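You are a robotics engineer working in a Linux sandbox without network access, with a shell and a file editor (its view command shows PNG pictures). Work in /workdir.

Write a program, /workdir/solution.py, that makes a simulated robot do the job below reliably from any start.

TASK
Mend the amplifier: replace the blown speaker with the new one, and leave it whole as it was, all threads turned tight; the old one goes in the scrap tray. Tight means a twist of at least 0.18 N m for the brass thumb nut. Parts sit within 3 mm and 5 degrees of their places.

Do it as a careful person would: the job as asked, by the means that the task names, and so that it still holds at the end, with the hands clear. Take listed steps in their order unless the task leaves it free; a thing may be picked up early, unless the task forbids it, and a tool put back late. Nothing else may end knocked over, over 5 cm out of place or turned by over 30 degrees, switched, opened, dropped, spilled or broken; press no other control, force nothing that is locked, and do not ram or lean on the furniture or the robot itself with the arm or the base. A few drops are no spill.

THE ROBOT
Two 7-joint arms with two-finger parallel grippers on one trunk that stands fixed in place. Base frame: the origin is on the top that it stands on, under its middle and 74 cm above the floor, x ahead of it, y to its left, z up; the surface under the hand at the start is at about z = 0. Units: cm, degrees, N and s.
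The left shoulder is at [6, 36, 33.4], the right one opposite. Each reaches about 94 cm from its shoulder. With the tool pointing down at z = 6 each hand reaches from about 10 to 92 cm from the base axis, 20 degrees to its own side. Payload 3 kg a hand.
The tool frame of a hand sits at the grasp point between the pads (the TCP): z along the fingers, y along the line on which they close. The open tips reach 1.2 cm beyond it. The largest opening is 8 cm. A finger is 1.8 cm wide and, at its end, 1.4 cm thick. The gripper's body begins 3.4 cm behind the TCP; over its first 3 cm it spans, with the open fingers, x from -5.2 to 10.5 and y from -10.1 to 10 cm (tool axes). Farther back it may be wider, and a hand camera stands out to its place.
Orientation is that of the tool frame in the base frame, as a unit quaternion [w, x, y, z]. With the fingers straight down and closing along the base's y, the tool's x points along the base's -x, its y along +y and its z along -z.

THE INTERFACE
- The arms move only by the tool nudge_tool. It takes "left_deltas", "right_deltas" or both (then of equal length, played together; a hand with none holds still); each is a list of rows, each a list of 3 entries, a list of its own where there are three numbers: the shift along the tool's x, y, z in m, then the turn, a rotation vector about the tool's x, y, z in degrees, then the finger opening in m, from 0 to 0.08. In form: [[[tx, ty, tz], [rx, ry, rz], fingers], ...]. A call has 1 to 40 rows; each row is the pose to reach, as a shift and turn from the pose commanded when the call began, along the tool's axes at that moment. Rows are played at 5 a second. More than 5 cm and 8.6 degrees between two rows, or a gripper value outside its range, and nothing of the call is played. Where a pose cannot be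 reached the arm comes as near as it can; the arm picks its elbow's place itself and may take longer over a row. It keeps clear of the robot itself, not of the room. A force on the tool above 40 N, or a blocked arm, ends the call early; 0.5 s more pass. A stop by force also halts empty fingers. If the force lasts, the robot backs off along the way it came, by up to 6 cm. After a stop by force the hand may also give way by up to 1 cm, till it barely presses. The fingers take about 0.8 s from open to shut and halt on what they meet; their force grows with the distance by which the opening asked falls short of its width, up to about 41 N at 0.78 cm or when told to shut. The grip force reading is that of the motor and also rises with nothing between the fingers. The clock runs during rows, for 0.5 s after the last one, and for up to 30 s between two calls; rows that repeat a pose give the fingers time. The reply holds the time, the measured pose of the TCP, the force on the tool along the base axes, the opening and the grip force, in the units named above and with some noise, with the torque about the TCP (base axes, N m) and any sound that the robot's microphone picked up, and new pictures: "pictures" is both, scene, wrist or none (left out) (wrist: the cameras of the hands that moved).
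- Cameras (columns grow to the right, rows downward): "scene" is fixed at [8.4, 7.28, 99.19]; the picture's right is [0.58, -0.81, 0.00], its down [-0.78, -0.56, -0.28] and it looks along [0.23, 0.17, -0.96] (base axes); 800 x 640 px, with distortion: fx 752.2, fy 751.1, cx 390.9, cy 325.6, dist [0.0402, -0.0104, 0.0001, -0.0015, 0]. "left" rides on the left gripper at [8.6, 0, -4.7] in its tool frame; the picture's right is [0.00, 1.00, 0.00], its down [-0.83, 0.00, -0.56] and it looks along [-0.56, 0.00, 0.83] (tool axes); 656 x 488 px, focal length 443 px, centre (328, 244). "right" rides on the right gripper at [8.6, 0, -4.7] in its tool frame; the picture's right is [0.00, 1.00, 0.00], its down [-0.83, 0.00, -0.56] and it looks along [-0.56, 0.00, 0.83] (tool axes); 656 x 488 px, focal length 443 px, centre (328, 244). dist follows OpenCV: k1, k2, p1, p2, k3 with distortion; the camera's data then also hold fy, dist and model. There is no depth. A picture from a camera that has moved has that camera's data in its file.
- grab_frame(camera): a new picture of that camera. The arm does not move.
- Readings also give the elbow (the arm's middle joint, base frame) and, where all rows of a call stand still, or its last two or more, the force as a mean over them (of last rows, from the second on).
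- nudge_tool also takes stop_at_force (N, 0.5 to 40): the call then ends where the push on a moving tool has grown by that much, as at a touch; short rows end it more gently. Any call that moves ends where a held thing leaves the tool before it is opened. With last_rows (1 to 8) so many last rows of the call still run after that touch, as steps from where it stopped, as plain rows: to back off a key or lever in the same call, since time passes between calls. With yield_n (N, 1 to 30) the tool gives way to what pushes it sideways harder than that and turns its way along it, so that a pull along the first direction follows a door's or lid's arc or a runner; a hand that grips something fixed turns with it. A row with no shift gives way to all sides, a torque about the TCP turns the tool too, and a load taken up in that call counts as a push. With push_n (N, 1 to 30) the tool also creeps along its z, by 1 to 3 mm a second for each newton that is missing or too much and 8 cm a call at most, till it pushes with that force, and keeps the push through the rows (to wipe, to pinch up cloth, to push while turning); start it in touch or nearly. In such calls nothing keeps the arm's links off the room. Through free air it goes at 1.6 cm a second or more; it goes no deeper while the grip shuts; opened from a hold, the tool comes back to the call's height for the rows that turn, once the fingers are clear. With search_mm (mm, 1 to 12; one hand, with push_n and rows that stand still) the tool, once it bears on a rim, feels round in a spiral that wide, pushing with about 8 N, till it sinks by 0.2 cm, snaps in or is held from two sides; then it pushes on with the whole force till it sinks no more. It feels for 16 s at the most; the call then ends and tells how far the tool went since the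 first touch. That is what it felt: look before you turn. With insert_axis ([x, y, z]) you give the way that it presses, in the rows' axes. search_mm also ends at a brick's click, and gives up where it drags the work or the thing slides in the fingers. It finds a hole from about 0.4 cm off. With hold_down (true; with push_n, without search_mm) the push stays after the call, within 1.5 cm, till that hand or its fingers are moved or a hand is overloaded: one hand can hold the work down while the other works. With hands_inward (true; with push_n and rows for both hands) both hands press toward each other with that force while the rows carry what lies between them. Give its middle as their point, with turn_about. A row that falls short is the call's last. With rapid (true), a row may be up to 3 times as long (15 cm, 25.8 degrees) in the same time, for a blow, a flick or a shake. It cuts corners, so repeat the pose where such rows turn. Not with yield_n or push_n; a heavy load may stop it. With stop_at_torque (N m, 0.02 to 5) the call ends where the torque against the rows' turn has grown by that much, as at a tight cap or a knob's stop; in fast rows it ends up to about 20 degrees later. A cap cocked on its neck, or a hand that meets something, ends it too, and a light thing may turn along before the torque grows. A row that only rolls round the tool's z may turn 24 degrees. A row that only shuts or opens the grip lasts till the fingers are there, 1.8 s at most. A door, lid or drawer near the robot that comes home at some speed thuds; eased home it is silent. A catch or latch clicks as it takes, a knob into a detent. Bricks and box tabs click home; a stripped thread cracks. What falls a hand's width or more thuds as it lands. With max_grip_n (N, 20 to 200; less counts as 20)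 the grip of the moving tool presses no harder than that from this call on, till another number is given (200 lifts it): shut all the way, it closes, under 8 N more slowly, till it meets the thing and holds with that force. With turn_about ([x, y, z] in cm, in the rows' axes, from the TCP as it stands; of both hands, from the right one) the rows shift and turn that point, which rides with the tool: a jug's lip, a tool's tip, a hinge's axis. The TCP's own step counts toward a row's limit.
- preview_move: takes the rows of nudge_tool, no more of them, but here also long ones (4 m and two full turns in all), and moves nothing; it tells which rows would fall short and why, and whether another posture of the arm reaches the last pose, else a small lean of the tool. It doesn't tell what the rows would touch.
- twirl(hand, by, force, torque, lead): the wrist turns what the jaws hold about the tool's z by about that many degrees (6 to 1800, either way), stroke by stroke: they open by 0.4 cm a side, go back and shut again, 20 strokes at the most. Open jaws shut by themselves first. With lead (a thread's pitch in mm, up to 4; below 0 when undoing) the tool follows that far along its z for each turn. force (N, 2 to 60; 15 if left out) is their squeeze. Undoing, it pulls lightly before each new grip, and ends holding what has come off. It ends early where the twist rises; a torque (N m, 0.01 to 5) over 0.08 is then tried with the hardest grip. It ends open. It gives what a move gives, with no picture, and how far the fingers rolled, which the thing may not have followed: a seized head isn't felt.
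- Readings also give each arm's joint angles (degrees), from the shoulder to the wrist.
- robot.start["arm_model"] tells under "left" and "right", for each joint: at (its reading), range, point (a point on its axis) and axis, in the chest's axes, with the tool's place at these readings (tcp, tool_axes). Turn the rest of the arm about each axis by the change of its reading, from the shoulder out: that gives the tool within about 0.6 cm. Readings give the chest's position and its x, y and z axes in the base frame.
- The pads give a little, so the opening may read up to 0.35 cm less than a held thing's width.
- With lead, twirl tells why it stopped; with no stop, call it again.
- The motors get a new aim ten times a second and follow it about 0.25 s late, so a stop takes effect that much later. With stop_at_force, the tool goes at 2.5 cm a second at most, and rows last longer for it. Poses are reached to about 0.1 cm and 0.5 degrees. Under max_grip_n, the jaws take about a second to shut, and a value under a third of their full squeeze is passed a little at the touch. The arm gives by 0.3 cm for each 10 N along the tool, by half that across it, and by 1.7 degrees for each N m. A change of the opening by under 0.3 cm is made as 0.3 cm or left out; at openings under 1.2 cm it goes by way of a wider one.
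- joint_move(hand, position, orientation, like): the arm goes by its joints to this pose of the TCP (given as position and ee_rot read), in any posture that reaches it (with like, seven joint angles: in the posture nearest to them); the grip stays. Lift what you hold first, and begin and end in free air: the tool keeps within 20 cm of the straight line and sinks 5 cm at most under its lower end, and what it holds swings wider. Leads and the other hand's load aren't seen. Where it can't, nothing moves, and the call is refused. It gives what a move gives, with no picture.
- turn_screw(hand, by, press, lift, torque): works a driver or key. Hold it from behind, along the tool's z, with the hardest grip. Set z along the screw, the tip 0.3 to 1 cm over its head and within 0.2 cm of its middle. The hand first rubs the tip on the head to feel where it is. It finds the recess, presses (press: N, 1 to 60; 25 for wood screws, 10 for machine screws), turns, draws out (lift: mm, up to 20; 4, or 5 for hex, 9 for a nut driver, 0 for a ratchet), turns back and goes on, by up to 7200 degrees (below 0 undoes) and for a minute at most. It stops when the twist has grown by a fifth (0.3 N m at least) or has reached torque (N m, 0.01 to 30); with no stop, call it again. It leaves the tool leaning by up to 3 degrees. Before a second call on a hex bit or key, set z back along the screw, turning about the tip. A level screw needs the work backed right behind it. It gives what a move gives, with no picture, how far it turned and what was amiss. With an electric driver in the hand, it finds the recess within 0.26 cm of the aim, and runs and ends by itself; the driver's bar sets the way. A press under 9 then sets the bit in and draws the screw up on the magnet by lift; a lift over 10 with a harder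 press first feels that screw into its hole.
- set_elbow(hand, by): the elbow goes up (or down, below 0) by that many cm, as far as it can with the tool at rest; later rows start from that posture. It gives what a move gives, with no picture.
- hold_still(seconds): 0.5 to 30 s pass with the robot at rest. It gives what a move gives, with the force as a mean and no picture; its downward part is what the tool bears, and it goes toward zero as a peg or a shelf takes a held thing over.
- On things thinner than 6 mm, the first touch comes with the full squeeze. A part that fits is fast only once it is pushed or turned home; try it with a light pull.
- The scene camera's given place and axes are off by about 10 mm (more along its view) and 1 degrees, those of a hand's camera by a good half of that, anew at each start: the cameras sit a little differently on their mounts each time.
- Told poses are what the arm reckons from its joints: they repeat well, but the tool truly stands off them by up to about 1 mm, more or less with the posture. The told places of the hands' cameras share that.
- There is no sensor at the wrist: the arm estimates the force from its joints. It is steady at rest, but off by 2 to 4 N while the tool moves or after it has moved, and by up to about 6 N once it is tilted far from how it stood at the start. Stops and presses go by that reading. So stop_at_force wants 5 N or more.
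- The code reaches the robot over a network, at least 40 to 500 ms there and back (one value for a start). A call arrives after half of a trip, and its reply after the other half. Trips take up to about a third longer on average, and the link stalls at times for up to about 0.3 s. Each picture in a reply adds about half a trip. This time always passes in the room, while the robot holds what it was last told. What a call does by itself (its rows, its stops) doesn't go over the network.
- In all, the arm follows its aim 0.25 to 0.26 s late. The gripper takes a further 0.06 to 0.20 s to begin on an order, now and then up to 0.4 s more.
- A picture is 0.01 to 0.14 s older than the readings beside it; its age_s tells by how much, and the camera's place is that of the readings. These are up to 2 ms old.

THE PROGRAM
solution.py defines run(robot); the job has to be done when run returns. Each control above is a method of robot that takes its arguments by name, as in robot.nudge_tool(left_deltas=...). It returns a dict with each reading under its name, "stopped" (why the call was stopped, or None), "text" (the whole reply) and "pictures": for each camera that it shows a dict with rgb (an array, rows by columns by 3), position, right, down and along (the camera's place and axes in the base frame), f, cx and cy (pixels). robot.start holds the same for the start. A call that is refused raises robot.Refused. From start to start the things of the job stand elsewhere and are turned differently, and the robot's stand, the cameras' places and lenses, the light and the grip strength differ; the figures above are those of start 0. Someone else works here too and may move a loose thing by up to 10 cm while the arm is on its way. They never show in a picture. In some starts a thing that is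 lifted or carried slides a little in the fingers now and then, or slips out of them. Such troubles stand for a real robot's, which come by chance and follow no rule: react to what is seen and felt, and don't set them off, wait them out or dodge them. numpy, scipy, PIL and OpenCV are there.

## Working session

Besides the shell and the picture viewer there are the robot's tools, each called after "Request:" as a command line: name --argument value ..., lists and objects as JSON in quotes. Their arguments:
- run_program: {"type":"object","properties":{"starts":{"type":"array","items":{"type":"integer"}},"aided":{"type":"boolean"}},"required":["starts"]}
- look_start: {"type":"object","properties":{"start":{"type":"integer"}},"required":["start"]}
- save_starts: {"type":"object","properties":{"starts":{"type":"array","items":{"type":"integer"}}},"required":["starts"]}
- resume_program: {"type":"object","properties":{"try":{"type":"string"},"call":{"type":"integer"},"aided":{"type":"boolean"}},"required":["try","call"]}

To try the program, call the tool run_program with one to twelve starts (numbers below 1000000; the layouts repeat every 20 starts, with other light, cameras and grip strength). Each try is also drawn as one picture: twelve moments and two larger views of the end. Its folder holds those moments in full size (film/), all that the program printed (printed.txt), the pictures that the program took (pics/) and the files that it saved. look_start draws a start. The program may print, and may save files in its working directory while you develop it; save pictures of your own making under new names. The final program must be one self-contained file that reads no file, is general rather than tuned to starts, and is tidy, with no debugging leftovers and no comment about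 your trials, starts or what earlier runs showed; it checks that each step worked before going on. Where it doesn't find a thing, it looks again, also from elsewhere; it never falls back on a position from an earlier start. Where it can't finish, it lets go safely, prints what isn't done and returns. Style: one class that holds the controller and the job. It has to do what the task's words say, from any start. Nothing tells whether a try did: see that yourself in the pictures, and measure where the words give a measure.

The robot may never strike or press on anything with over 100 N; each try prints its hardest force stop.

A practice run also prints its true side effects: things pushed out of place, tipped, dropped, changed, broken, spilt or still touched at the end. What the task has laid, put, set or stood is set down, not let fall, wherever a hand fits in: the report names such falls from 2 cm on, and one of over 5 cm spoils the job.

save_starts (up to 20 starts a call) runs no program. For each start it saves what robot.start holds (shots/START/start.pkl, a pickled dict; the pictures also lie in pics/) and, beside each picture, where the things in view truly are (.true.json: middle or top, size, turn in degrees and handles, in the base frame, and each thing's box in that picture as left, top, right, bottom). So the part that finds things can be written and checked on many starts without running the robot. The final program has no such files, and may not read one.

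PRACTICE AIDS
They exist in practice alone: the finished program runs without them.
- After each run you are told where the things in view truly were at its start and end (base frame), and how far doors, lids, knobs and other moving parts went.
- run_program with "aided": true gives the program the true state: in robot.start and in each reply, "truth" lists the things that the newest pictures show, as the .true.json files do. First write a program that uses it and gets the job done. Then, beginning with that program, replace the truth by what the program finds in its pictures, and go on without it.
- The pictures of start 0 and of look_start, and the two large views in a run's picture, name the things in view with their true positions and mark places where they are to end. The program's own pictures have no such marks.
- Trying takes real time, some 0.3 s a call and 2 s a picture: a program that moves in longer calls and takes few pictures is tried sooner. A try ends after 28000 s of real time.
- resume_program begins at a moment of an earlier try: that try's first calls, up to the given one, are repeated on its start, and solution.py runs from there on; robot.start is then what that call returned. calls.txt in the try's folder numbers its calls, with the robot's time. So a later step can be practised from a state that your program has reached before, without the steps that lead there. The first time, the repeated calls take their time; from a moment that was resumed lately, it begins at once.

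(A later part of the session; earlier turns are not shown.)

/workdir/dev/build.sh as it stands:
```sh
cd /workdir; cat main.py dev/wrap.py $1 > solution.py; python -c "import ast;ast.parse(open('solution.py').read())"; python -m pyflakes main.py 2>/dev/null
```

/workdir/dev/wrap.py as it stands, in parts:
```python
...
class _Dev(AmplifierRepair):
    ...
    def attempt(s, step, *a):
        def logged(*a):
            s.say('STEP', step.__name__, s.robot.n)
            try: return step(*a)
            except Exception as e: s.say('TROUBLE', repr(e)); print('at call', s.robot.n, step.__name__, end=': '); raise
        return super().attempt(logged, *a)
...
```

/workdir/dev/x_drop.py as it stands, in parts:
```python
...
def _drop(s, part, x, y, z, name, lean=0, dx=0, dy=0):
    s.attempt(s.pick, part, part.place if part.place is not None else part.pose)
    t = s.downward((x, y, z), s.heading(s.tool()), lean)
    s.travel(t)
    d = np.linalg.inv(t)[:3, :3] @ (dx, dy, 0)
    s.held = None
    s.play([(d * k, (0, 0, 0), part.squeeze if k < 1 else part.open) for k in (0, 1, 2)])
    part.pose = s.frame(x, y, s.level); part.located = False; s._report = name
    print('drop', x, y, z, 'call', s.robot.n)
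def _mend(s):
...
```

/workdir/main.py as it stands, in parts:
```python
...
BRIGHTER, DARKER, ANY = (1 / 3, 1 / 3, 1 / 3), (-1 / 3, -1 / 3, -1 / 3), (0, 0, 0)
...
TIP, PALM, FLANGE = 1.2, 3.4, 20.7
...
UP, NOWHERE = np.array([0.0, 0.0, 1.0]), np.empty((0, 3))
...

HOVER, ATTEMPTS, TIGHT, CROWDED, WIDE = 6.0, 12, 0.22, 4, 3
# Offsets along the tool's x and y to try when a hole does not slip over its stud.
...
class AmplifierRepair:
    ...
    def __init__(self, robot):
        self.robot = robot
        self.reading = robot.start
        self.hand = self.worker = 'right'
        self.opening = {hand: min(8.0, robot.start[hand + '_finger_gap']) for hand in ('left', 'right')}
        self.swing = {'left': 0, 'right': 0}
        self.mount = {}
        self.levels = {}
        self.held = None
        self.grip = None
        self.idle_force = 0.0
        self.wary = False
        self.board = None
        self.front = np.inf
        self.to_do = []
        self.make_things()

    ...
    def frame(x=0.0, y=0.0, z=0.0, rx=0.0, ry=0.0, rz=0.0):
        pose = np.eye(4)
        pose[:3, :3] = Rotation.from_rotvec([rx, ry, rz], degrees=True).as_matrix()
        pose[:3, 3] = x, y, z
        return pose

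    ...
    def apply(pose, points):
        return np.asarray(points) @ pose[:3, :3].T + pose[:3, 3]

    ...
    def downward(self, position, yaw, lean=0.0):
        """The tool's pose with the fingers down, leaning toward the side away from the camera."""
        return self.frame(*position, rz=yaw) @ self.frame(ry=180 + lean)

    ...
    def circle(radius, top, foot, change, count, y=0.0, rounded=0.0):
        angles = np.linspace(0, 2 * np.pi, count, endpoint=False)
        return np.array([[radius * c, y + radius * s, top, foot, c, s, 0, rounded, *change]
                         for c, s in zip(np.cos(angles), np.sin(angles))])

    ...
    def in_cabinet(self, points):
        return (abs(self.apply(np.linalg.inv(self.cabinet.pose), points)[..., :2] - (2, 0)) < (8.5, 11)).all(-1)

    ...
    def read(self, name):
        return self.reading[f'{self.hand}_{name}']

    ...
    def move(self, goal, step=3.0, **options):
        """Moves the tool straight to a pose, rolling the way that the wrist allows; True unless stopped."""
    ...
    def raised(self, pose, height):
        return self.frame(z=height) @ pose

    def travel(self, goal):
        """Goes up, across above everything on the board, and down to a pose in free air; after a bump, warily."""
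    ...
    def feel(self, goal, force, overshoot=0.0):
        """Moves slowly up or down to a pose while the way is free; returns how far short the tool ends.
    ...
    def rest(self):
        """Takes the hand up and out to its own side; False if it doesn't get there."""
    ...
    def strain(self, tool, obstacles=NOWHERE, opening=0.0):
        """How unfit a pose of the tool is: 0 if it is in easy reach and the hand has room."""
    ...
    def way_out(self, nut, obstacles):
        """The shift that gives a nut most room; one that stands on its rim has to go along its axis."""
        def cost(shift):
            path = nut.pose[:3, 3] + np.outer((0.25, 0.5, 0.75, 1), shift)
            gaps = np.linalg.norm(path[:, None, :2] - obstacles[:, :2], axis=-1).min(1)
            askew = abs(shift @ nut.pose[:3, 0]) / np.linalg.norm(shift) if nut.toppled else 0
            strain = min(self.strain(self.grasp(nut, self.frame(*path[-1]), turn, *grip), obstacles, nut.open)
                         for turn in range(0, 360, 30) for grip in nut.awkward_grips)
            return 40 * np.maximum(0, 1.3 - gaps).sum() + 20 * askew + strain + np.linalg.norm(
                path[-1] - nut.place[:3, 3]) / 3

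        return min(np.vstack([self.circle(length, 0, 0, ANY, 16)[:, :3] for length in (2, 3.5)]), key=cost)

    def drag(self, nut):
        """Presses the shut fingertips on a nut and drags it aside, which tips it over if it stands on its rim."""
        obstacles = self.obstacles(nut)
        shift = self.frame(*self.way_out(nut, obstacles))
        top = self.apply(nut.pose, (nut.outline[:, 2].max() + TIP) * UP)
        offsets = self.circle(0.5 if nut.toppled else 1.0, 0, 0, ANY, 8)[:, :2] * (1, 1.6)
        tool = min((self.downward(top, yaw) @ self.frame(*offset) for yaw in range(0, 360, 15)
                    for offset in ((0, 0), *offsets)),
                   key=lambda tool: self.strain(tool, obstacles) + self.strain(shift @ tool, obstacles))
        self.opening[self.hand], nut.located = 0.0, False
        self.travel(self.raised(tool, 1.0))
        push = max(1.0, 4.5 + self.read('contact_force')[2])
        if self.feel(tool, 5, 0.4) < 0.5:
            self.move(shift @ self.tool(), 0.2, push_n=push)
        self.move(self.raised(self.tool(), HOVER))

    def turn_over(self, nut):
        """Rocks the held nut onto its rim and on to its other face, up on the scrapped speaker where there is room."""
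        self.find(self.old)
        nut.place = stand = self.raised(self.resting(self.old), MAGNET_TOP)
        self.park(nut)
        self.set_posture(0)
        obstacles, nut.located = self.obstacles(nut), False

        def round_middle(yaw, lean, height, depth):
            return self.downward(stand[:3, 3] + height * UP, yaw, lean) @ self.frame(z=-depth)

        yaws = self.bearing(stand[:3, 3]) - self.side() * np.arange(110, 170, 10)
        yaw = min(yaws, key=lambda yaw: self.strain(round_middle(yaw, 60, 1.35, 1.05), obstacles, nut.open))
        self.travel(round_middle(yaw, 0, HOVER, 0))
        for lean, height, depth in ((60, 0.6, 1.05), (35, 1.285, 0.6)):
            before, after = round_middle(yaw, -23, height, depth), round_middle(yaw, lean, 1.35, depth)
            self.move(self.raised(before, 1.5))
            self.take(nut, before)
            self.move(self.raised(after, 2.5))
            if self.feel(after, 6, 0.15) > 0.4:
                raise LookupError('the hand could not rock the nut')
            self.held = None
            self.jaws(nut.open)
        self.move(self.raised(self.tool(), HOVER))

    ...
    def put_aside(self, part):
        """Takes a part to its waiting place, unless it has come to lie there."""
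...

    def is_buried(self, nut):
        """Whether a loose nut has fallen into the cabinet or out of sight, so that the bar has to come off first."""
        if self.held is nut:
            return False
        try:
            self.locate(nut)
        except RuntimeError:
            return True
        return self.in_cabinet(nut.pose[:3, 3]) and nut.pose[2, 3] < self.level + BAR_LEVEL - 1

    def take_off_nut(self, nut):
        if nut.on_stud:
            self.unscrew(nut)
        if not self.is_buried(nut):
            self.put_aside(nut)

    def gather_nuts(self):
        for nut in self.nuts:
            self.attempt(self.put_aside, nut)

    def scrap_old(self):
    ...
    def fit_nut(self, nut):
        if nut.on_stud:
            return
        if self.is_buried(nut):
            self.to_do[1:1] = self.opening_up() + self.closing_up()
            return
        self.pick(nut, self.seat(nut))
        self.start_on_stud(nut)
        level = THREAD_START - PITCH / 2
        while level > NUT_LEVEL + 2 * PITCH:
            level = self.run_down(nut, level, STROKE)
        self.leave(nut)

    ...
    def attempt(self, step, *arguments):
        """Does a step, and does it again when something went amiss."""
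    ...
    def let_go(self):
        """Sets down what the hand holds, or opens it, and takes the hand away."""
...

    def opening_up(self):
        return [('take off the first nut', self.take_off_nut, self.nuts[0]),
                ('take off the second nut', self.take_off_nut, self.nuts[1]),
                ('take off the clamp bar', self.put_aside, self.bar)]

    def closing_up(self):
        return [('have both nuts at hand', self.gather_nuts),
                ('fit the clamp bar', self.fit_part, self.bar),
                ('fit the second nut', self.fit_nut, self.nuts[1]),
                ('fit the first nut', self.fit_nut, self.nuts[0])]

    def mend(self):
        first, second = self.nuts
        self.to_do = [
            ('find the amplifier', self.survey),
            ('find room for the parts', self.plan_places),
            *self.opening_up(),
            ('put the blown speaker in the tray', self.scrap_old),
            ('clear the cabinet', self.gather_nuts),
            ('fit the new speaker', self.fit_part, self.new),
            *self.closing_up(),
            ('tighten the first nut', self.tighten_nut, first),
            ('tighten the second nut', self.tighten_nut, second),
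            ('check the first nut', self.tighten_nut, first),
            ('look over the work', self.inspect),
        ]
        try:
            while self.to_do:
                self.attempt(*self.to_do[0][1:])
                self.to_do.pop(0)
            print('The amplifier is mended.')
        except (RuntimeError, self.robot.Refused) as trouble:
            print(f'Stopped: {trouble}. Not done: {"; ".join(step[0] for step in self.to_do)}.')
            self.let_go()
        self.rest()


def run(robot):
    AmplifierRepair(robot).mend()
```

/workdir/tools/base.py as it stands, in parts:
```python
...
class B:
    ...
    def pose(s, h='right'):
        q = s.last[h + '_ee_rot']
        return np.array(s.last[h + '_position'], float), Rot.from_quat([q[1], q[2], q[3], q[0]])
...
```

View /workdir/out/a.jpg

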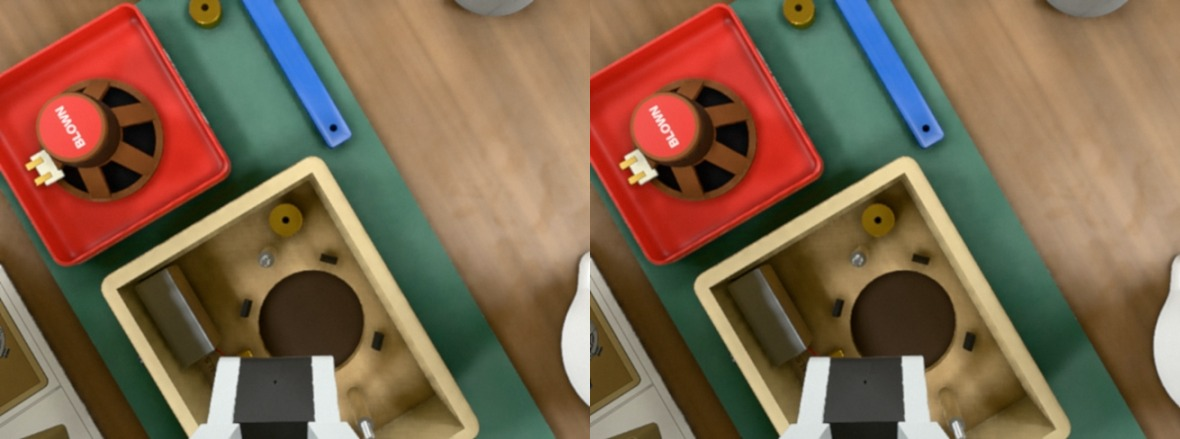

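```bash
cd /workdir && cp main.py dev/main_v7.py && python - <<'E'
s=open('main.py').read()
def rep(a,b):
    global s
    assert s.count(a)==1,(s.count(a),a)
    s=s.replace(a,b)
a=s.index('    def drag(self, nut):'); b=s.index('    def turn_over(self, nut):')
s=s[:a]+'''    def drag(self, nut):
        """Presses a fingertip on a nut and drags it aside, which tips it over if it stands on its rim."""
        obstacles = self.obstacles(nut)
        shift = self.frame(*self.way_out(nut, obstacles))
        top = self.apply(nut.pose, (nut.outline[:, 2].max() + TIP) * UP)
        offsets = np.vstack([(0, 0), self.circle(0.4 if nut.toppled else 0.9, 0, 0, ANY, 8)[:, :2]])

        def plan(yaw, opening, side, offset):
            tool = self.downward(top, yaw) @ self.frame(*offset) @ self.frame(y=side * (opening / 2 + 0.7))
            cost = np.hypot(*offset) + sum(self.strain(each, obstacles, opening) for each in (tool, shift @ tool))
            return cost, tool, opening

        cost, tool, opening = min((plan(*way) for way in product(range(0, 360, 15), (0.0, 4.0), (1, -1), offsets)),
                                  key=lambda each: each[0])
        if self.in_cabinet(top) and cost > 3 * CROWDED:
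            raise RuntimeError('a nut lies in the cabinet where the hand cannot reach it')
        self.opening[self.hand], nut.located = opening, False
        self.travel(self.raised(tool, 1.0))
        if self.feel(self.raised(tool, -0.2), 14) < 0.6:
            self.move(shift @ self.tool(), 0.4, stop_at_force=16)
        self.move(self.raised(self.tool(), HOVER))

'''+s[b:]
a=s.index('    def is_buried(self, nut):'); b=s.index('    def take_off_nut(self, nut):')
s=s[:a]+s[b:]
rep('''        if not self.is_buried(nut):
            self.put_aside(nut)

    def gather_nuts(self):
        for nut in self.nuts:
            self.attempt(self.put_aside, nut)
''','''        self.put_aside(nut)
''')
rep('''        if self.is_buried(nut):
            self.to_do[1:1] = self.opening_up() + self.closing_up()
            return
''','')
a=s.index('    def opening_up(self):'); b=s.index('def run(robot):')
s=s[:a]+'''    def mend(self):
        first, second = self.nuts
        to_do = [
            ('find the amplifier', self.survey),
            ('find room for the parts', self.plan_places),
            ('take off the first nut', self.take_off_nut, first),
            ('take off the second nut', self.take_off_nut, second),
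            ('take off the clamp bar', self.put_aside, self.bar),
            ('put the blown speaker in the tray', self.scrap_old),
            ('fit the new speaker', self.fit_part, self.new),
            ('fit the clamp bar', self.fit_part, self.bar),
            ('fit the second nut', self.fit_nut, second),
            ('fit the first nut', self.fit_nut, first),
            ('tighten the first nut', self.tighten_nut, first),
            ('tighten the second nut', self.tighten_nut, second),
            ('check the first nut', self.tighten_nut, first),
            ('check the second nut', self.tighten_nut, second),
            ('look over the work', self.inspect),
        ]
        try:
            while to_do:
                self.attempt(*to_do[0][1:])
                to_do.pop(0)
            print('The amplifier is mended.')
        except (RuntimeError, self.robot.Refused) as trouble:
            print(f'Stopped: {trouble}. Not done: {"; ".join(step[0] for step in to_do)}.')
            self.let_go()
        self.rest()


'''+s[b:]
rep("        self.to_do = []\n","")
rep("HOVER, ATTEMPTS, TIGHT, CROWDED, WIDE = 6.0, 12,","HOVER, ATTEMPTS, TIGHT, CROWDED, WIDE = 6.0, 16,")
open('main.py','w').write(s)
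E
awk 'length>120' main.py; cat > dev/x_flip2.py <<'E'

def _mend(s):
    s.attempt(s.survey); s.attempt(s.plan_places)
    nut = s.nuts[0]
    s.attempt(s.take_off_nut, nut)
    rng = np.random.default_rng(int(abs(s.new.pose[1, 3]) * 1000) + 1)
    try:
        for k in range(6):
            a = [(28, 5.0), (26, 6.0), (22.0, 20), (27.5, 0), (31, 6.0), (27.3, 1.5)][rng.integers(6)]
            _drop(s, nut, a[0] + rng.uniform(-.3, .3), a[1] + rng.uniform(-.3, .1), 12.5, 'brass')
            s.attempt(s.put_aside, nut)
            print('   back', s.robot.n)
        s.attempt(s.fit_nut, nut); s.attempt(s.tighten_nut, nut)
    except RuntimeError as e: print(e); s.let_go()
    s.rest()
_Dev.mend = _mend
def _truth(s, name):
    return [(t['centre'], t['tilt']) for t in s._truth if t['name'].startswith(name) and 'centre' in t and t['centre'][2] < 8]
E
sh dev/build.sh "dev/x_drop.py dev/x_flip2.py"
```

```text
(no output)
```

Request:
run_program --starts '[39,2,21,4]' --aided true

```text
start 39: the program ran to its end; ended at 1000 s after 485 calls; force stops 7, the hardest at 40 N; side effects: none; picture: runs/033_start39/film.png
truly, at the start (base frame, cm): new speaker middle [39.2, 46.4, 3.4], turned 0.0 degrees; clamp bar middle [30.0, 19.0, 7.6], turned -90.0 degrees; brass thumb nut middle [30.0, 25.8, 8.6], turned -90.0 degrees; brass thumb nut middle [30.0, 12.2, 8.6], turned -90.0 degrees; blown speaker middle [30.4, 19.0, 4.6], turned -90.0 degrees; scrap tray top [37.0, -3.2, 1.3], turned -90.0 degrees; speaker change leaflet middle [59.1, 19.2, 13.3], turned -89.0 degrees; scrap tray middle [37.0, -3.2, 2.0], turned -90.0 degrees; practice amplifier cabinet middle [32.6, 19.0, 4.9], turned -90.0 degrees; blue pedal lead middle [31.4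, 65.3, 0.4]; amplifier work board middle [32.0, 19.0, 0.5], turned -90.0 degrees; red pedal lead middle [31.4, 73.7, 0.4]; blue patch plug middle [20.5, 67.4, 0.7], turned -90.0 degrees; red patch plug middle [20.5, 71.6, 0.7], turned -90.0 degrees; drum pad set volume knob middle [81.1, -7.0, 8.4], turned to 0.0 degrees (shut 0.0, open 270.0); red patch plug middle [20.5, 75.8, 0.7], turned -90.0 degrees
truly, at the end (base frame, cm): new speaker middle [39.2, 46.4, 3.4], turned 0.0 degrees; clamp bar middle [30.0, 19.0, 7.6], turned -90.0 degrees; brass thumb nut middle [30.0, 25.8, 8.6], turned -90.0 degrees; brass thumb nut middle [31.1, 6.1, 1.5], turned -68.0 degrees; blown speaker middle [30.4, 19.0, 4.6], turned -90.0 degrees; scrap tray top [37.0, -3.1, 1.3], turned -90.0 degrees; blue pedal lead middle [31.4, 65.3, 0.4]; yellow pedal lead middle [31.4, -27.3, 0.4]; red pedal lead middle [31.4, 73.7, 0.4]; green pedal lead middle [31.4, -35.7, 0.4]; yellow patch plug middle [20.5, -25.2, 0.7], turned -90.0 degrees; scrap tray middle [37.0, -3.1, 2.0], turned -90.0 degrees; yellow patch plug middle [20.5, -29.4, 0.7], turned -90.0 degrees; red patch plug middle [20.5, 71.6, 0.7], turned -90.0 degrees; green patch plug middle [20.5, -33.6, 0.7], turned -90.0 degrees; red patch plug middle [20.5, 75.8, 0.7], turned -90.0 degrees
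truly, parts that move: drum pad set volume knob turns from 0 (shut) to 270 (open) degrees: 0 at the start, 0 to 0 on the way, 0 at the end
call 159 put_aside: The thumb nut lay where the fingers could not take it.
at call 167 put_aside: The thumb nut lay where the fingers could not take it.
at call 175 put_aside: The thumb nut lay where the fingers could not take it.
at call 187 put_aside: The thumb nut lay where the fingers could not take it.
at call 199 put_aside: The thumb nut lay where the fingers could not take it.
   back 233
drop 27.87973088935726 4.800465454331877 12.5 call 243
   landed [([27.7, 4.9, 1.5], 180)]
at call 250 put_aside: The thumb nut lay where the fingers could not take it.
at call 258 put_aside: The thumb nut lay where the fingers could not take it.
at call 267 put_aside: The thumb nut slipped out of the fingers.
   back 301
drop 22.21939764400487 20.060146361507027 12.5 call 311
   landed [([19.9, 20.4, 1.5], 0)]
at call 328 put_aside: The thumb nut lay where the fingers could not take it.
at call 336 put_aside: The thumb nut lay where the fingers could not take it.
at call 344 put_aside: The thumb nut lay where the fingers could not take it.
at call 358 put_aside: The thumb nut slipped out of the fingers.
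   back 361
drop 30.868711571669152 6.09128052573388 12.5 call 370
   landed [([31.1, 6.1, 1.5], 0)]
at call 376 put_aside: The thumb nut lay where the fingers could not take it.
at call 383 put_aside: The thumb nut lay where the fingers could not take it.
at call 390 put_aside: The thumb nut lay where the fingers could not take it.
at call 397 put_aside: The thumb nut lay where the fingers could not take it.
at call 404 put_aside: The thumb nut lay where the fingers could not take it.
at call 411 put_aside: The thumb nut lay where the fingers could not take it.
at call 418 put_aside: The thumb nut lay where the fingers could not take it.
at call 425 put_aside: The thumb nut lay where the fingers could not take it.
at call 432 put_aside: The thumb nut lay where the fingers could not take it.
at call 439 put_aside: The thumb nut lay where the fingers could not take it.
at call 446 put_aside: The thumb nut lay where the fingers could not take it.
at call 453 put_aside: The thumb nut lay where the fingers could not take it.
at call 461 put_aside: The thumb nut lay where the fingers could not take it.
at call 468 put_aside: The thumb nut lay where the fingers could not take it.
at call 475 put_aside: The thumb nut lay where the fingers could not take it.
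at call 482 put_aside: The thumb nut lay where the fingers could not take it.
a step failed again and again
cpu 104

start 2: the program ran to its end; ended at 914 s after 419 calls; force stops 3, the hardest at 40 N; side effects: none; picture: runs/033_start2/film.png
truly, at the start (base frame, cm): new speaker middle [33.7, 50.0, 3.4], turned -79.0 degrees; clamp bar middle [30.0, 19.0, 7.6], turned -90.0 degrees; brass thumb nut middle [30.0, 25.8, 8.6], turned -90.0 degrees; brass thumb nut middle [30.0, 12.2, 8.6], turned -90.0 degrees; blown speaker middle [30.4, 19.0, 4.6], turned -90.0 degrees; scrap tray top [37.0, -3.2, 1.3], turned -90.0 degrees; speaker change leaflet middle [60.4, 19.5, 13.3], turned -90.0 degrees; blue pedal lead middle [31.4, 65.3, 0.4]; scrap tray middle [37.0, -3.2, 2.0], turned -90.0 degrees; blue patch plug middle [20.5, 63.2, 0.7], turned -90.0 degrees; red pedal lead middle [31.4, 73.7, 0.4]; practice amplifier cabinet middle [32.6, 19.0, 4.9], turned -90.0 degrees; amplifier work board middle [32.0, 19.0, 0.5], turned -90.0 degrees; drum pad set volume knob middle [81.1, -7.0, 8.4], turned to 0.0 degrees (shut 0.0, open 270.0)
truly, at the end (base frame, cm): new speaker middle [33.7, 50.0, 3.4], turned -79.0 degrees; clamp bar middle [29.9, 18.9, 7.6], turned -90.0 degrees; brass thumb nut middle [29.9, 25.7, 8.6], turned -90.0 degrees; brass thumb nut middle [29.9, 12.1, 8.6], turned -9.0 degrees; blown speaker middle [30.4, 18.9, 4.6], turned -90.0 degrees; scrap tray top [37.1, -3.5, 1.3], turned -89.0 degrees; blue pedal lead middle [31.4, 65.3, 0.4]; yellow pedal lead middle [31.4, -27.3, 0.4]; red pedal lead middle [31.4, 73.7, 0.4]; scrap tray middle [37.1, -3.5, 2.0], turned -89.0 degrees; yellow patch plug middle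 [20.5, -25.2, 0.7], turned -90.0 degrees
truly, parts that move: drum pad set volume knob turns from 0 (shut) to 270 (open) degrees: 0 at the start, 0 to 0 on the way, 0 at the end
drop 27.015788539159054 1.5423949344762313 12.5 call 85
   landed [([27.0, 1.5, 1.5], 0)]
at call 93 put_aside: The thumb nut lay where the fingers could not take it.
   back 111
drop 27.57209877318452 -0.05236894574554857 12.5 call 121
   landed [([27.5, 0.0, 1.5], 0)]
at call 128 put_aside: The thumb nut lay where the fingers could not take it.
   back 146
drop 27.297165282706242 0.09552626838130301 12.5 call 156
   landed [([27.2, 0.1, 1.5], 0)]
at call 164 put_aside: The thumb nut lay where the fingers could not take it.
   back 182
drop 27.317216189149182 1.4830375935122473 12.5 call 192
   landed [([27.2, 1.5, 1.5], 0)]
at call 199 put_aside: The thumb nut lay where the fingers could not take it.
   back 217
drop 27.274817285423914 1.500048762329216 12.5 call 227
   landed [([27.2, 1.6, 1.5], 0)]
at call 235 put_aside: The thumb nut lay where the fingers could not take it.
   back 253
drop 30.99524206423009 5.975260075099182 12.5 call 263
   landed [([30.3, 5.5, 2.1], 90)]
at call 270 put_aside: The thumb nut lay where the fingers could not take it.
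at call 278 put_aside: The thumb nut lay where the fingers could not take it.
at call 286 put_aside: The thumb nut lay where the fingers could not take it.
at call 294 put_aside: The thumb nut lay where the fingers could not take it.
at call 302 put_aside: The thumb nut lay where the fingers could not take it.
at call 310 put_aside: The thumb nut lay where the fingers could not take it.
at call 318 put_aside: The thumb nut lay where the fingers could not take it.
at call 326 put_aside: The thumb nut lay where the fingers could not take it.
at call 334 put_aside: The thumb nut lay where the fingers could not take it.
at call 342 put_aside: The thumb nut lay where the fingers could not take it.
   back 360
cpu 65

start 21: the program ran to its end; ended at 979 s after 400 calls; force stops 4, the hardest at 40 N; side effects: sp nut1 was dropped, not set down; picture: runs/033_start21/film.png
truly, at the start (base frame, cm): new speaker middle [26.7, 39.3, 3.4], turned 155.0 degrees; clamp bar middle [30.0, 19.0, 7.6], turned -90.0 degrees; brass thumb nut middle [30.0, 25.8, 8.6], turned -90.0 degrees; brass thumb nut middle [30.0, 12.2, 8.6], turned -90.0 degrees; blown speaker middle [30.4, 19.0, 4.6], turned -90.0 degrees; scrap tray top [37.0, -3.2, 1.3], turned -90.0 degrees; speaker change leaflet middle [60.9, 12.7, 13.3], turned -88.0 degrees; drum pad set volume knob middle [81.1, -7.0, 8.4], turned to 0.0 degrees (shut 0.0, open 270.0); drum pad set power switch middle [80.6, -22.0, 9.0], turned to -0.0 degrees (shut 0.0, open 36.0); blue pedal lead middle [31.4, 65.3, 0.4]; drum pad set middle [93.0, -3.0, 4.8], turned -90.0 degrees; snare pad middle [95.0, 12.0, 8.5], slid to -0.0 (shut 0.0, open 0.3); scrap tray middle [37.0, -3.2, 2.0], turned -90.0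 degrees; tom pad middle [98.5, -4.5, 8.5], slid to -0.0 (shut 0.0, open 0.3); red pedal lead middle [31.4, 73.7, 0.4]
truly, at the end (base frame, cm): new speaker middle [26.7, 39.3, 3.4], turned 155.0 degrees; clamp bar middle [30.0, 18.9, 7.6], turned -90.0 degrees; brass thumb nut middle [30.0, 25.7, 8.6], turned -90.0 degrees; brass thumb nut middle [26.0, -4.1, 1.5], turned 22.0 degrees; blown speaker middle [30.4, 18.9, 4.6], turned -90.0 degrees; scrap tray top [37.0, -3.2, 1.3], turned -90.0 degrees; red pedal lead middle [31.4, 73.7, 0.4]; yellow pedal lead middle [31.4, -27.3, 0.4]; blue pedal lead middle [31.4, 65.3, 0.4]; green pedal lead middle [31.4, -35.7, 0.4]; red patch plug middle [20.5, 71.6, 0.7], turned -90.0 degrees; blue patch plug middle [20.5, 67.4, 0.7], turned -90.0 degrees; yellow patch plug middle [20.5, -25.2, 0.7], turned -90.0 degrees; scrap tray middle [37.0, -3.2, 2.0], turned -90.0 degrees; red patch plug middle [20.5, 75.8, 0.7], turned -90.0 degrees; yellow patch plug middle [20.5, -29.4, 0.7], turned -90.0 degrees
truly, parts that move: drum pad set volume knob turns from 0 (shut) to 270 (open) degrees: 0 at the start, 0 to 0 on the way, 0 at the end; drum pad set power switch turns from 0 (shut) to 36 (open) degrees: -0 at the start, -0 to -0 on the way, -0 at the end; snare pad slides from 0 (shut) to 3 (open) mm: -0 at the start, -0 to -0 on the way, -0 at the end; tom pad slides from 0 (shut) to 3 (open) mm: -0 at the start, -0 to -0 on the way, -0 at the end
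drop 22.13283100420748 19.891094560221262 12.5 call 90
   landed [([19.8, 19.9, 1.5], 0)]
at call 105 put_aside: The thumb nut lay where the fingers could not take it.
at call 113 put_aside: The thumb nut lay where the fingers could not take it.
   back 147
drop 27.207588895361813 1.2615898814014659 12.5 call 157
   landed [([27.1, 1.3, 1.5], 0)]
at call 165 put_aside: The thumb nut lay where the fingers could not take it.
at call 174 put_aside: The thumb nut lay where the fingers could not take it.
   back 192
drop 28.18829255210589 4.896524386387176 12.5 call 202
   landed [([15.7, 6.8, 0.6], 0)]
   back 222
drop 25.820884497899897 6.000142302502565 12.5 call 232
   landed [([25.7, 6.0, 1.5], 0)]
at call 239 put_aside: The thumb nut lay where the fingers could not take it.
at call 247 put_aside: The thumb nut lay where the fingers could not take it.
   back 265
drop 25.72418415844411 5.876003842924675 12.5 call 275
   landed [([25.6, 5.9, 1.5], 180)]
at call 282 put_aside: The thumb nut lay where the fingers could not take it.
at call 290 put_aside: The thumb nut lay where the fingers could not take it.
   back 308
drop 27.566360747445067 0.09390245616530796 12.5 call 318
   landed [([27.5, 0.1, 1.5], 0)]
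at call 325 put_aside: The thumb nut lay where the fingers could not take it.
at call 333 put_aside: The thumb nut lay where the fingers could not take it.
   back 351
at call 387 fit_nut: the blown speaker was not found
cpu 111

start 4: the program ran to its end; ended at 400 s after 199 calls; force stops 0; side effects: none; picture: runs/033_start4/film.png
truly, at the start (base frame, cm): new speaker middle [28.9, 44.7, 3.4], turned -159.0 degrees; clamp bar middle [30.0, 19.0, 7.6], turned -90.0 degrees; brass thumb nut middle [30.0, 25.8, 8.6], turned -90.0 degrees; brass thumb nut middle [30.0, 12.2, 8.6], turned -90.0 degrees; blown speaker middle [30.4, 19.0, 4.6], turned -90.0 degrees; scrap tray top [37.0, -3.2, 1.3], turned -90.0 degrees; speaker change leaflet middle [60.3, 6.8, 13.3], turned -90.0 degrees; scrap tray middle [37.0, -3.2, 2.0], turned -90.0 degrees; blue pedal lead middle [31.4, 65.3, 0.4]; practice amplifier cabinet middle [32.6, 19.0, 4.9], turned -90.0 degrees; snare pad middle [95.0, 12.0, 8.5], slid to -0.0 (shut 0.0, open 0.3); red pedal lead middle [31.4, 73.7, 0.4]
truly, at the end (base frame, cm): new speaker middle [28.9, 44.7, 3.4], turned -159.0 degrees; clamp bar middle [30.0, 19.0, 7.6], turned -90.0 degrees; brass thumb nut middle [30.0, 25.8, 8.6], turned -90.0 degrees; brass thumb nut middle [30.9, 6.2, 1.5], turned -165.0 degrees; blown speaker middle [30.4, 19.0, 4.6], turned -90.0 degrees; scrap tray top [37.0, -3.1, 1.3], turned -90.0 degrees; blue pedal lead middle [31.4, 65.3, 0.4]; yellow pedal lead middle [31.4, -27.3, 0.4]; red pedal lead middle [31.4, 73.7, 0.4]; green pedal lead middle [31.4, -35.7, 0.4]; scrap tray middle [37.0, -3.1, 2.0], turned -90.0 degrees
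truly, parts that move: snare pad slides from 0 (shut) to 3 (open) mm: -0 at the start, -0 to -0 on the way, -0 at the end
drop 30.9897268914725 6.089695247593251 12.5 call 85
   landed [([30.9, 6.1, 1.5], 0)]
at call 91 put_aside: The thumb nut lay where the fingers could not take it.
at call 98 put_aside: The thumb nut lay where the fingers could not take it.
at call 105 put_aside: The thumb nut lay where the fingers could not take it.
at call 112 put_aside: The thumb nut lay where the fingers could not take it.
at call 119 put_aside: The thumb nut lay where the fingers could not take it.
at call 126 put_aside: The thumb nut lay where the fingers could not take it.
at call 133 put_aside: The thumb nut lay where the fingers could not take it.
at call 140 put_aside: The thumb nut lay where the fingers could not take it.
at call 147 put_aside: The thumb nut lay where the fingers could not take it.
at call 154 put_aside: The thumb nut lay where the fingers could not take it.
at call 161 put_aside: The thumb nut lay where the fingers could not take it.
at call 168 put_aside: The thumb nut lay where the fingers could not take it.
at call 175 put_aside: The thumb nut lay where the fingers could not take it.
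at call 182 put_aside: The thumb nut lay where the fingers could not take it.
at call 189 put_aside: The thumb nut lay where the fingers could not take it.
at call 196 put_aside: The thumb nut lay where the fingers could not take it.
a step failed again and again
cpu 35
```

```bash
cd /workdir && cat > dev/seg.sh <<'E'
awk -v a=$2 -v b=$3 '($1 ~ /^[0-9]+$/){on=($1>=a && $1<=b)} on' runs/$1/log.txt | grep -v "# STEP\|# TROUBLE\|# truth\|# cab" | sed -E 's/ M=\[[^]]*\]//; s/ el=\[[^]]*\]//; s/(right|left) joints allow[^|]*\|?//; s/stops so far[^|]*\|?//; s/the commanded pose.*//; s/ t=[0-9.]+ . nudge//; s/\(right hand\)//; s/the force on the tool//; s/stop_at_force/saf/' | cut -c1-${4:-190}
E
sh dev/seg.sh 033_start4 86 99; for r in 39 2 21; do echo == $r; grep "passed its limit" runs/033_start$r/log.txt | sed -E 's/ M=\[[^]]*\]//; s/ el=.*//' | cut -c1-170; done; grep -h -A8 "^drop 3[01]" runs/02[489]_*/printed.txt runs/030*/printed.txt | cut -c1-110 | head -30
```

```text
86 n=5 {} p=[26.51, 6.08, 26.24] F=[2.6, -1.0, -1.1] gap=3.64 g=0.0 j=[19, -18, 52, 147, -31, 36, -85] 
87 n=1 {'pictures': 'wrist'} p=[26.53, 6.11, 26.21] F=[2.8, -1.0, -1.3] gap=3.64 g=0.0 j=[19, -18, 52, 147, -31, 36, -85] 
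   # spot thumb nut True [30.98  6.13  0.89][0. 0. 0.] ['1.00/64']
88 n=16 {} p=[27.59, 5.5, 12.27] F=[-1.4, 0.6, 0.2] gap=4.04 g=0.1 j=[13, 14, 47, 143, -20, 29, -13] 
89 n=20 {'saf': 12} p=[27.7, 5.5, 4.37] F=[0.9, -2.5, -0.6] gap=4.04 g=0.1 j=[24, 27, 32, 139, -40, 22, 1] 
90 n=4 {'saf': 14} p=[27.76, 5.49, 4.33] F=[0.5, -1.9, 0.0] gap=4.03 g=0.1 j=[24, 27, 32, 139, -40, 22, 1]  stopped in row 3 :  changed by as much as was asked; 
91 n=3 {} p=[27.71, 5.41, 10.29] F=[-1.5, -2.2, -2.0] gap=4.04 g=0.2 j=[15, 18, 44, 142, -27, 27, -8] 
92 n=1 {} p=[27.7, 5.37, 12.23] F=[1.9, 0.0, 0.1] gap=4.04 g=0.1 j=[12, 14, 48, 143, -22, 29, -12] 
93 n=6 {} p=[30.9, 10.66, 26.2] F=[0.6, -5.2, 1.2] gap=4.04 g=0.1 j=[29, 27, 44, 99, -26, 96, -8] 
94 n=1 {'pictures': 'wrist'} p=[30.91, 10.66, 26.17] F=[0.7, -5.2, 1.5] gap=4.04 g=0.1 j=[29, 27, 44, 99, -26, 96, -8] 
   # spot thumb nut True [30.96  6.14  0.9 ][ 0. -0.  0.] ['1.00/64']
95 n=6 {} p=[27.67, 5.46, 12.36] F=[0.7, 1.0, -0.1] gap=4.04 g=0.1 j=[13, 14, 47, 143, -21, 29, -13] 
96 n=21 {'saf': 12} p=[27.53, 5.56, 4.35] F=[1.0, 0.1, 0.8] gap=4.04 g=0.0 j=[24, 27, 32, 140, -40, 22, 1] 
97 n=4 {'saf': 14} p=[27.58, 5.52, 4.33] F=[-0.7, -3.6, 6.1] gap=4.01 g=0.1 j=[24, 27, 32, 140, -41, 22, 2]  stopped in row 3 :  changed by as much as was asked; 
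98 n=3 {} p=[27.56, 5.53, 10.27] F=[0.4, -2.6, -1.0] gap=4.04 g=0.0 j=[14, 18, 44, 142, -27, 28, -8] 
99 n=1 {} p=[27.59, 5.5, 12.27] F=[1.6, -1.4, -1.0] gap=4.04 g=0.0 j=[11, 14, 48, 143, -21, 30, -12] 
== 39
125 t=270.2 r nudge n=9 {'stop_at_force': 16} p=[25.41, 5.19, 3.31] F=[-4.7, -2.7, 11.5] gap=0.0 g=0.1 j=[-67, -32, 140, 140, 54, 24, -64]
133 t=284.5 r nudge n=9 {'stop_at_force': 16} p=[25.44, 5.1, 3.32] F=[0.8, 0.6, 1.0] gap=0.0 g=0.2 j=[-67, -32, 140, 140, 55, 24, -64]
156 t=329.1 r nudge n=3 {'stop_at_force': 14} p=[25.14, 5.17, 3.33] F=[0.5, 0.9, 0.2] gap=0.0 g=0.2 j=[-66, -32, 140, 140, 55, 24, -64]
158 t=330.9 r nudge n=9 {'stop_at_force': 16} p=[25.15, 5.01, 3.32] F=[0.1, 0.6, 1.2] gap=0.0 g=0.0 j=[-66, -32, 140, 140, 55, 24, -64]
166 t=345.2 r nudge n=9 {'stop_at_force': 16} p=[24.99, 4.61, 3.33] F=[0.9, 0.2, 2.0] gap=0.0 g=0.1 j=[-65, -32, 139, 141, 56, 24, -65]
459 t=951.8 r nudge n=3 {'stop_at_force': 14} p=[33.89, 6.12, 4.13] F=[0.3, 0.1, 1.2] gap=4.05 g=0.1 j=[79, 28, -19, 134, 24, 22, -51]
460 t=952.7 r nudge n=3 {'stop_at_force': 14} p=[33.85, 6.11, 4.1] F=[0.1, -2.1, 0.8] gap=4.05 g=0.2 j=[79, 28, -19, 134, 24, 22, -51]
== 2
161 t=353.0 r nudge n=3 {'stop_at_force': 14} p=[26.67, -0.01, 3.35] F=[-0.4, 0.8, -1.2] gap=0.99 g=0.0 j=[-56, -36, 128, 145, 69, 30, -78]
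163 t=356.2 r nudge n=9 {'stop_at_force': 16} p=[24.31, -1.04, 3.34] F=[-0.1, 1.5, 2.1] gap=0.0 g=0.3 j=[-52, -34, 128, 148, 71, 27, -77]
232 t=501.0 r nudge n=3 {'stop_at_force': 14} p=[26.05, 0.8, 3.35] F=[0.3, -1.0, 0.7] gap=0.0 g=0.0 j=[-54, -37, 127, 144, 70, 30, -77]
== 21
164 t=403.2 r nudge n=9 {'stop_at_force': 16} p=[24.56, -0.38, 3.3] F=[1.0, -1.0, 1.3] gap=0.0 g=0.1 j=[80, 19, -12, 153, 24, 9, -45]
171 t=418.3 r nudge n=3 {'stop_at_force': 14} p=[25.13, 0.06, 3.31] F=[1.5, 0.2, 1.5] gap=0.0 g=0.0 j=[80, 20, -13, 151, 25, 10, -46]
173 t=422.1 r nudge n=9 {'stop_at_force': 16} p=[23.79, -2.89, 3.29] F=[0.4, -1.0, 5.3] gap=0.0 g=0.0 j=[78, 17, -11, 157, 26, 7, -48]
210 t=503.9 r nudge n=15 {'stop_at_force': 8} p=[15.59, 6.81, 2.1] F=[-0.5, 0.5, 0.0] gap=3.64 g=0.1 j=[105, 26, -20, 144, 37, 14, 20]
```

```bash
cd /workdir && python - <<'E'
s=open('main.py').read()
a=s.index('    def drag(self, nut):'); b=s.index('    def turn_over(self, nut):')
s=s[:a]+'''    def drag(self, nut):
        """Presses a fingertip on a nut and drags it aside, which tips it over if it stands on its rim."""
        obstacles = self.obstacles(nut)
        shift = self.frame(*self.way_out(nut, obstacles))
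        top = self.apply(nut.pose, nut.outline[:, 2].max() * UP)
        offsets = np.vstack([(0, 0), self.circle(0.4 if nut.toppled else 0.9, 0, 0, ANY, 8)[:, :2]])

        def plan(yaw, lean, opening, side, offset):
            fingertip = self.frame(0.9 * np.sign(lean), side * (opening / 2 + 0.7), -TIP)
            tool = self.frame(*offset) @ self.downward(top, yaw, lean) @ fingertip
            cost = sum(self.strain(each, obstacles, opening) for each in (tool, shift @ tool))
            return cost + np.hypot(*offset) + abs(lean) / 15, tool, opening

        ways = product(range(0, 360, 15), (0, 12, -12), (0.0, 4.0), (1, -1), offsets)
        cost, tool, opening = min((plan(*way) for way in ways), key=lambda each: each[0])
        if self.in_cabinet(top) and cost > 3 * CROWDED:
            raise RuntimeError('a nut lies in the cabinet where the hand cannot reach it')
        self.opening[self.hand], nut.located = opening, False
        self.travel(self.raised(tool, 1.0))
        if self.feel(self.raised(tool, 0.2), 8) < 0.4:
            self.move(self.raised(tool, -0.18), 0.05, stop_at_force=14)
            self.move(shift @ self.tool(), 0.2, stop_at_force=16)
        self.move(self.raised(self.tool(), HOVER))

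'''+s[b:]
open('main.py','w').write(s)
E
awk 'length>120' main.py; sed -i 's/rng = np.random.default_rng(int(abs(s.new.pose\[1, 3\]) \* 1000) + 1)/rng = np.random.default_rng(int(abs(s.new.pose[1, 3]) * 1000) + 2)/; s/for k in range(6):/for k in range(5):/; s/a = \[(28, 5.0), (26, 6.0), (22.0, 20), (27.5, 0), (31, 6.0), (27.3, 1.5)\]\[rng.integers(6)\]/a = [(31, 6.1), (28, 5.0), (26, 6.0), (27.5, 0), (28.5, 6.0)][k]/; s/        s.attempt(s.fit_nut, nut); s.attempt(s.tighten_nut, nut)/        pass/' dev/x_flip2.py; sed -i "s/print('at call', s.robot.n, step.__name__, end=': ')/print(s.robot.n, end=': ')/" dev/wrap.py; sed -i "s/print('drop', x, y, z, 'call', s.robot.n)/pass/" dev/x_drop.py; cat >> dev/x_flip2.py <<'E'
import builtins as _b
def print(*a, **k): _b.print(*[str(x).replace('The thumb nut lay where the fingers could not take it.', 'DRAG') for x in a], **k)
E
sh dev/build.sh "dev/x_drop.py dev/x_flip2.py"
```

```text
(no output)
```

Request:
run_program --starts '[39,2,4]' --aided true

```text
start 39: the program ran to its end; ended at 544 s after 232 calls; force stops 3, the hardest at 40 N; side effects: none; picture: runs/034_start39/film.png
truly, at the start (base frame, cm): new speaker middle [39.2, 46.4, 3.4], turned 0.0 degrees; clamp bar middle [30.0, 19.0, 7.6], turned -90.0 degrees; brass thumb nut middle [30.0, 25.8, 8.6], turned -90.0 degrees; brass thumb nut middle [30.0, 12.2, 8.6], turned -90.0 degrees; blown speaker middle [30.4, 19.0, 4.6], turned -90.0 degrees; scrap tray top [37.0, -3.2, 1.3], turned -90.0 degrees; speaker change leaflet middle [59.1, 19.2, 13.3], turned -89.0 degrees; scrap tray middle [37.0, -3.2, 2.0], turned -90.0 degrees; practice amplifier cabinet middle [32.6, 19.0, 4.9], turned -90.0 degrees; blue pedal lead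 middle [31.4, 65.3, 0.4]; amplifier work board middle [32.0, 19.0, 0.5], turned -90.0 degrees; red pedal lead middle [31.4, 73.7, 0.4]; blue patch plug middle [20.5, 67.4, 0.7], turned -90.0 degrees; red patch plug middle [20.5, 71.6, 0.7], turned -90.0 degrees; drum pad set volume knob middle [81.1, -7.0, 8.4], turned to 0.0 degrees (shut 0.0, open 270.0); red patch plug middle [20.5, 75.8, 0.7], turned -90.0 degrees
truly, at the end (base frame, cm): new speaker middle [39.2, 46.4, 3.4], turned 0.0 degrees; clamp bar middle [30.0, 19.0, 7.6], turned -90.0 degrees; brass thumb nut middle [30.0, 25.8, 8.6], turned -90.0 degrees; brass thumb nut middle [31.6, 5.5, 2.1], turned 178.0 degrees; blown speaker middle [30.4, 19.1, 4.6], turned -90.0 degrees; scrap tray top [37.0, -3.6, 1.3], turned -88.0 degrees; blue pedal lead middle [31.4, 65.3, 0.4]; yellow pedal lead middle [31.4, -27.3, 0.4]; red pedal lead middle [31.4, 73.7, 0.4]; green pedal lead middle [31.4, -35.7, 0.4]; scrap tray middle [37.0, -3.6, 2.0], turned -88.0 degrees; yellow patch plug middle [20.5, -25.2, 0.7], turned -90.0 degrees; yellow patch plug middle [20.5, -29.4, 0.7], turned -90.0 degrees; red patch plug middle [20.5, 71.6, 0.7], turned -90.0 degrees; green patch plug middle [20.5, -33.6, 0.7], turned -90.0 degrees; red patch plug middle [20.5, 75.8, 0.7], turned -90.0 degrees
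truly, parts that move: drum pad set volume knob turns from 0 (shut) to 270 (open) degrees: 0 at the start, 0 to 0 on the way, 0 at the end
   landed [([30.5, 5.4, 2.1], 90)]
92: DRAG
101: DRAG
110: DRAG
119: DRAG
128: DRAG
137: DRAG
146: DRAG
155: DRAG
164: DRAG
173: DRAG
182: DRAG
191: DRAG
200: DRAG
209: DRAG
218: DRAG
227: DRAG
a step failed again and again
cpu 102

start 2: the program ran to its end; ended at 466 s after 193 calls; force stops 7, the hardest at 40 N; side effects: none; picture: runs/034_start2/film.png
truly, at the start (base frame, cm): new speaker middle [33.7, 50.0, 3.4], turned -79.0 degrees; clamp bar middle [30.0, 19.0, 7.6], turned -90.0 degrees; brass thumb nut middle [30.0, 25.8, 8.6], turned -90.0 degrees; brass thumb nut middle [30.0, 12.2, 8.6], turned -90.0 degrees; blown speaker middle [30.4, 19.0, 4.6], turned -90.0 degrees; scrap tray top [37.0, -3.2, 1.3], turned -90.0 degrees; speaker change leaflet middle [60.4, 19.5, 13.3], turned -90.0 degrees; blue pedal lead middle [31.4, 65.3, 0.4]; scrap tray middle [37.0, -3.2, 2.0], turned -90.0 degrees; blue patch plug middle [20.5, 63.2, 0.7], turned -90.0 degrees; red pedal lead middle [31.4, 73.7, 0.4]; practice amplifier cabinet middle [32.6, 19.0, 4.9], turned -90.0 degrees; amplifier work board middle [32.0, 19.0, 0.5], turned -90.0 degrees; drum pad set volume knob middle [81.1, -7.0, 8.4], turned to 0.0 degrees (shut 0.0, open 270.0)
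truly, at the end (base frame, cm): new speaker middle [33.7, 50.0, 3.4], turned -79.0 degrees; clamp bar middle [30.0, 19.0, 7.6], turned -90.0 degrees; brass thumb nut middle [30.0, 25.8, 8.6], turned -90.0 degrees; brass thumb nut middle [30.2, 6.7, 2.1], turned -178.0 degrees; blown speaker middle [30.4, 19.0, 4.6], turned -90.0 degrees; scrap tray top [37.0, -3.2, 1.3], turned -90.0 degrees; blue pedal lead middle [31.4, 65.3, 0.4]; yellow pedal lead middle [31.4, -27.3, 0.4]; red pedal lead middle [31.4, 73.7, 0.4]; green pedal lead middle [31.4, -35.7, 0.4]; yellow patch plug middle [20.5, -25.2, 0.7], turned -90.0 degrees; scrap tray middle [37.0, -3.2, 2.0], turned -90.0 degrees
truly, parts that move: drum pad set volume knob turns from 0 (shut) to 270 (open) degrees: 0 at the start, 0 to 0 on the way, 0 at the end
   landed [([31.3, 6.8, 2.1], 90)]
95: The arm could not go down.
101: The arm could not go down.
107: The arm could not go down.
113: The arm could not go down.
122: DRAG
128: The arm could not go down.
134: The arm could not go down.
140: The arm could not go down.
146: The arm could not go down.
152: The arm could not go down.
160: The arm could not go down.
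166: The arm could not go down.
172: The arm could not go down.
178: The arm could not go down.
184: The arm could not go down.
190: The arm could not go down.
a step failed again and again
cpu 99

start 4: the program ran to its end; ended at 491 s after 247 calls; force stops 0; side effects: none; picture: runs/034_start4/film.png
truly, at the start (base frame, cm): new speaker middle [28.9, 44.7, 3.4], turned -159.0 degrees; clamp bar middle [30.0, 19.0, 7.6], turned -90.0 degrees; brass thumb nut middle [30.0, 25.8, 8.6], turned -90.0 degrees; brass thumb nut middle [30.0, 12.2, 8.6], turned -90.0 degrees; blown speaker middle [30.4, 19.0, 4.6], turned -90.0 degrees; scrap tray top [37.0, -3.2, 1.3], turned -90.0 degrees; speaker change leaflet middle [60.3, 6.8, 13.3], turned -90.0 degrees; scrap tray middle [37.0, -3.2, 2.0], turned -90.0 degrees; blue pedal lead middle [31.4, 65.3, 0.4]; practice amplifier cabinet middle [32.6, 19.0, 4.9], turned -90.0 degrees; snare pad middle [95.0, 12.0, 8.5], slid to -0.0 (shut 0.0, open 0.3); red pedal lead middle [31.4, 73.7, 0.4]
truly, at the end (base frame, cm): new speaker middle [28.9, 44.7, 3.4], turned -159.0 degrees; scrap tray top [37.3, -4.5, 1.3], turned -85.0 degrees; yellow pedal lead middle [31.4, -27.3, 0.4]; blue pedal lead middle [31.4, 65.3, 0.4]; red pedal lead middle [31.4, 73.7, 0.4]; green pedal lead middle [31.4, -35.7, 0.4]; scrap tray middle [37.3, -4.5, 2.0], turned -85.0 degrees
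truly, parts that move: snare pad slides from 0 (shut) to 3 (open) mm: -0 at the start, -0 to -0 on the way, -0 at the end
   landed [([32.3, 5.7, 2.1], 90)]
99: DRAG
108: DRAG
117: DRAG
126: DRAG
134: DRAG
142: The thumb nut is not where it was.
152: The fingers missed the thumb nut.
162: The fingers missed the thumb nut.
172: The fingers missed the thumb nut.
182: The fingers missed the thumb nut.
192: The fingers missed the thumb nut.
202: The fingers missed the thumb nut.
212: The fingers missed the thumb nut.
222: The fingers missed the thumb nut.
234: The fingers missed the thumb nut.
244: The fingers missed the thumb nut.
a step failed again and again
cpu 66
```

```bash
cd /workdir && python - <<'E'
s=open('main.py').read()
def rep(a,b):
    global s
    assert s.count(a)==1,(s.count(a),a)
    s=s.replace(a,b)
rep('''"""The shift that gives a nut most room; one that stands on its rim has to go along its axis."""''','''"""The shift that gives a nut most room; one that stands on its rim goes along its axis if it can."""''')
rep("np.outer((0.25, 0.5, 0.75, 1), shift)","np.outer((0, 0.25, 0.5, 0.75, 1), shift)")
rep('''            return 40 * np.maximum(0, 1.3 - gaps).sum() + 20 * askew + strain + np.linalg.norm(
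                path[-1] - nut.place[:3, 3]) / 3
''','''            rubbing = np.maximum(0, min(1.3, gaps[0]) - gaps).sum()
            return 40 * rubbing + 20 * askew + strain + np.linalg.norm(path[-1] - nut.place[:3, 3]) / 3
''')
open('main.py','w').write(s)
E
awk 'length>120' main.py; sed -i 's/a = \[(31, 6.1), (28, 5.0), (26, 6.0), (27.5, 0), (28.5, 6.0)\]\[k\]/a = [(28, 5.0), (26, 6.0), (27.5, 0), (28.5, 6.0), (31, 6.1)][k]/' dev/x_flip2.py; sh dev/build.sh "dev/x_drop.py dev/x_flip2.py"
```

```text
(no output)
```

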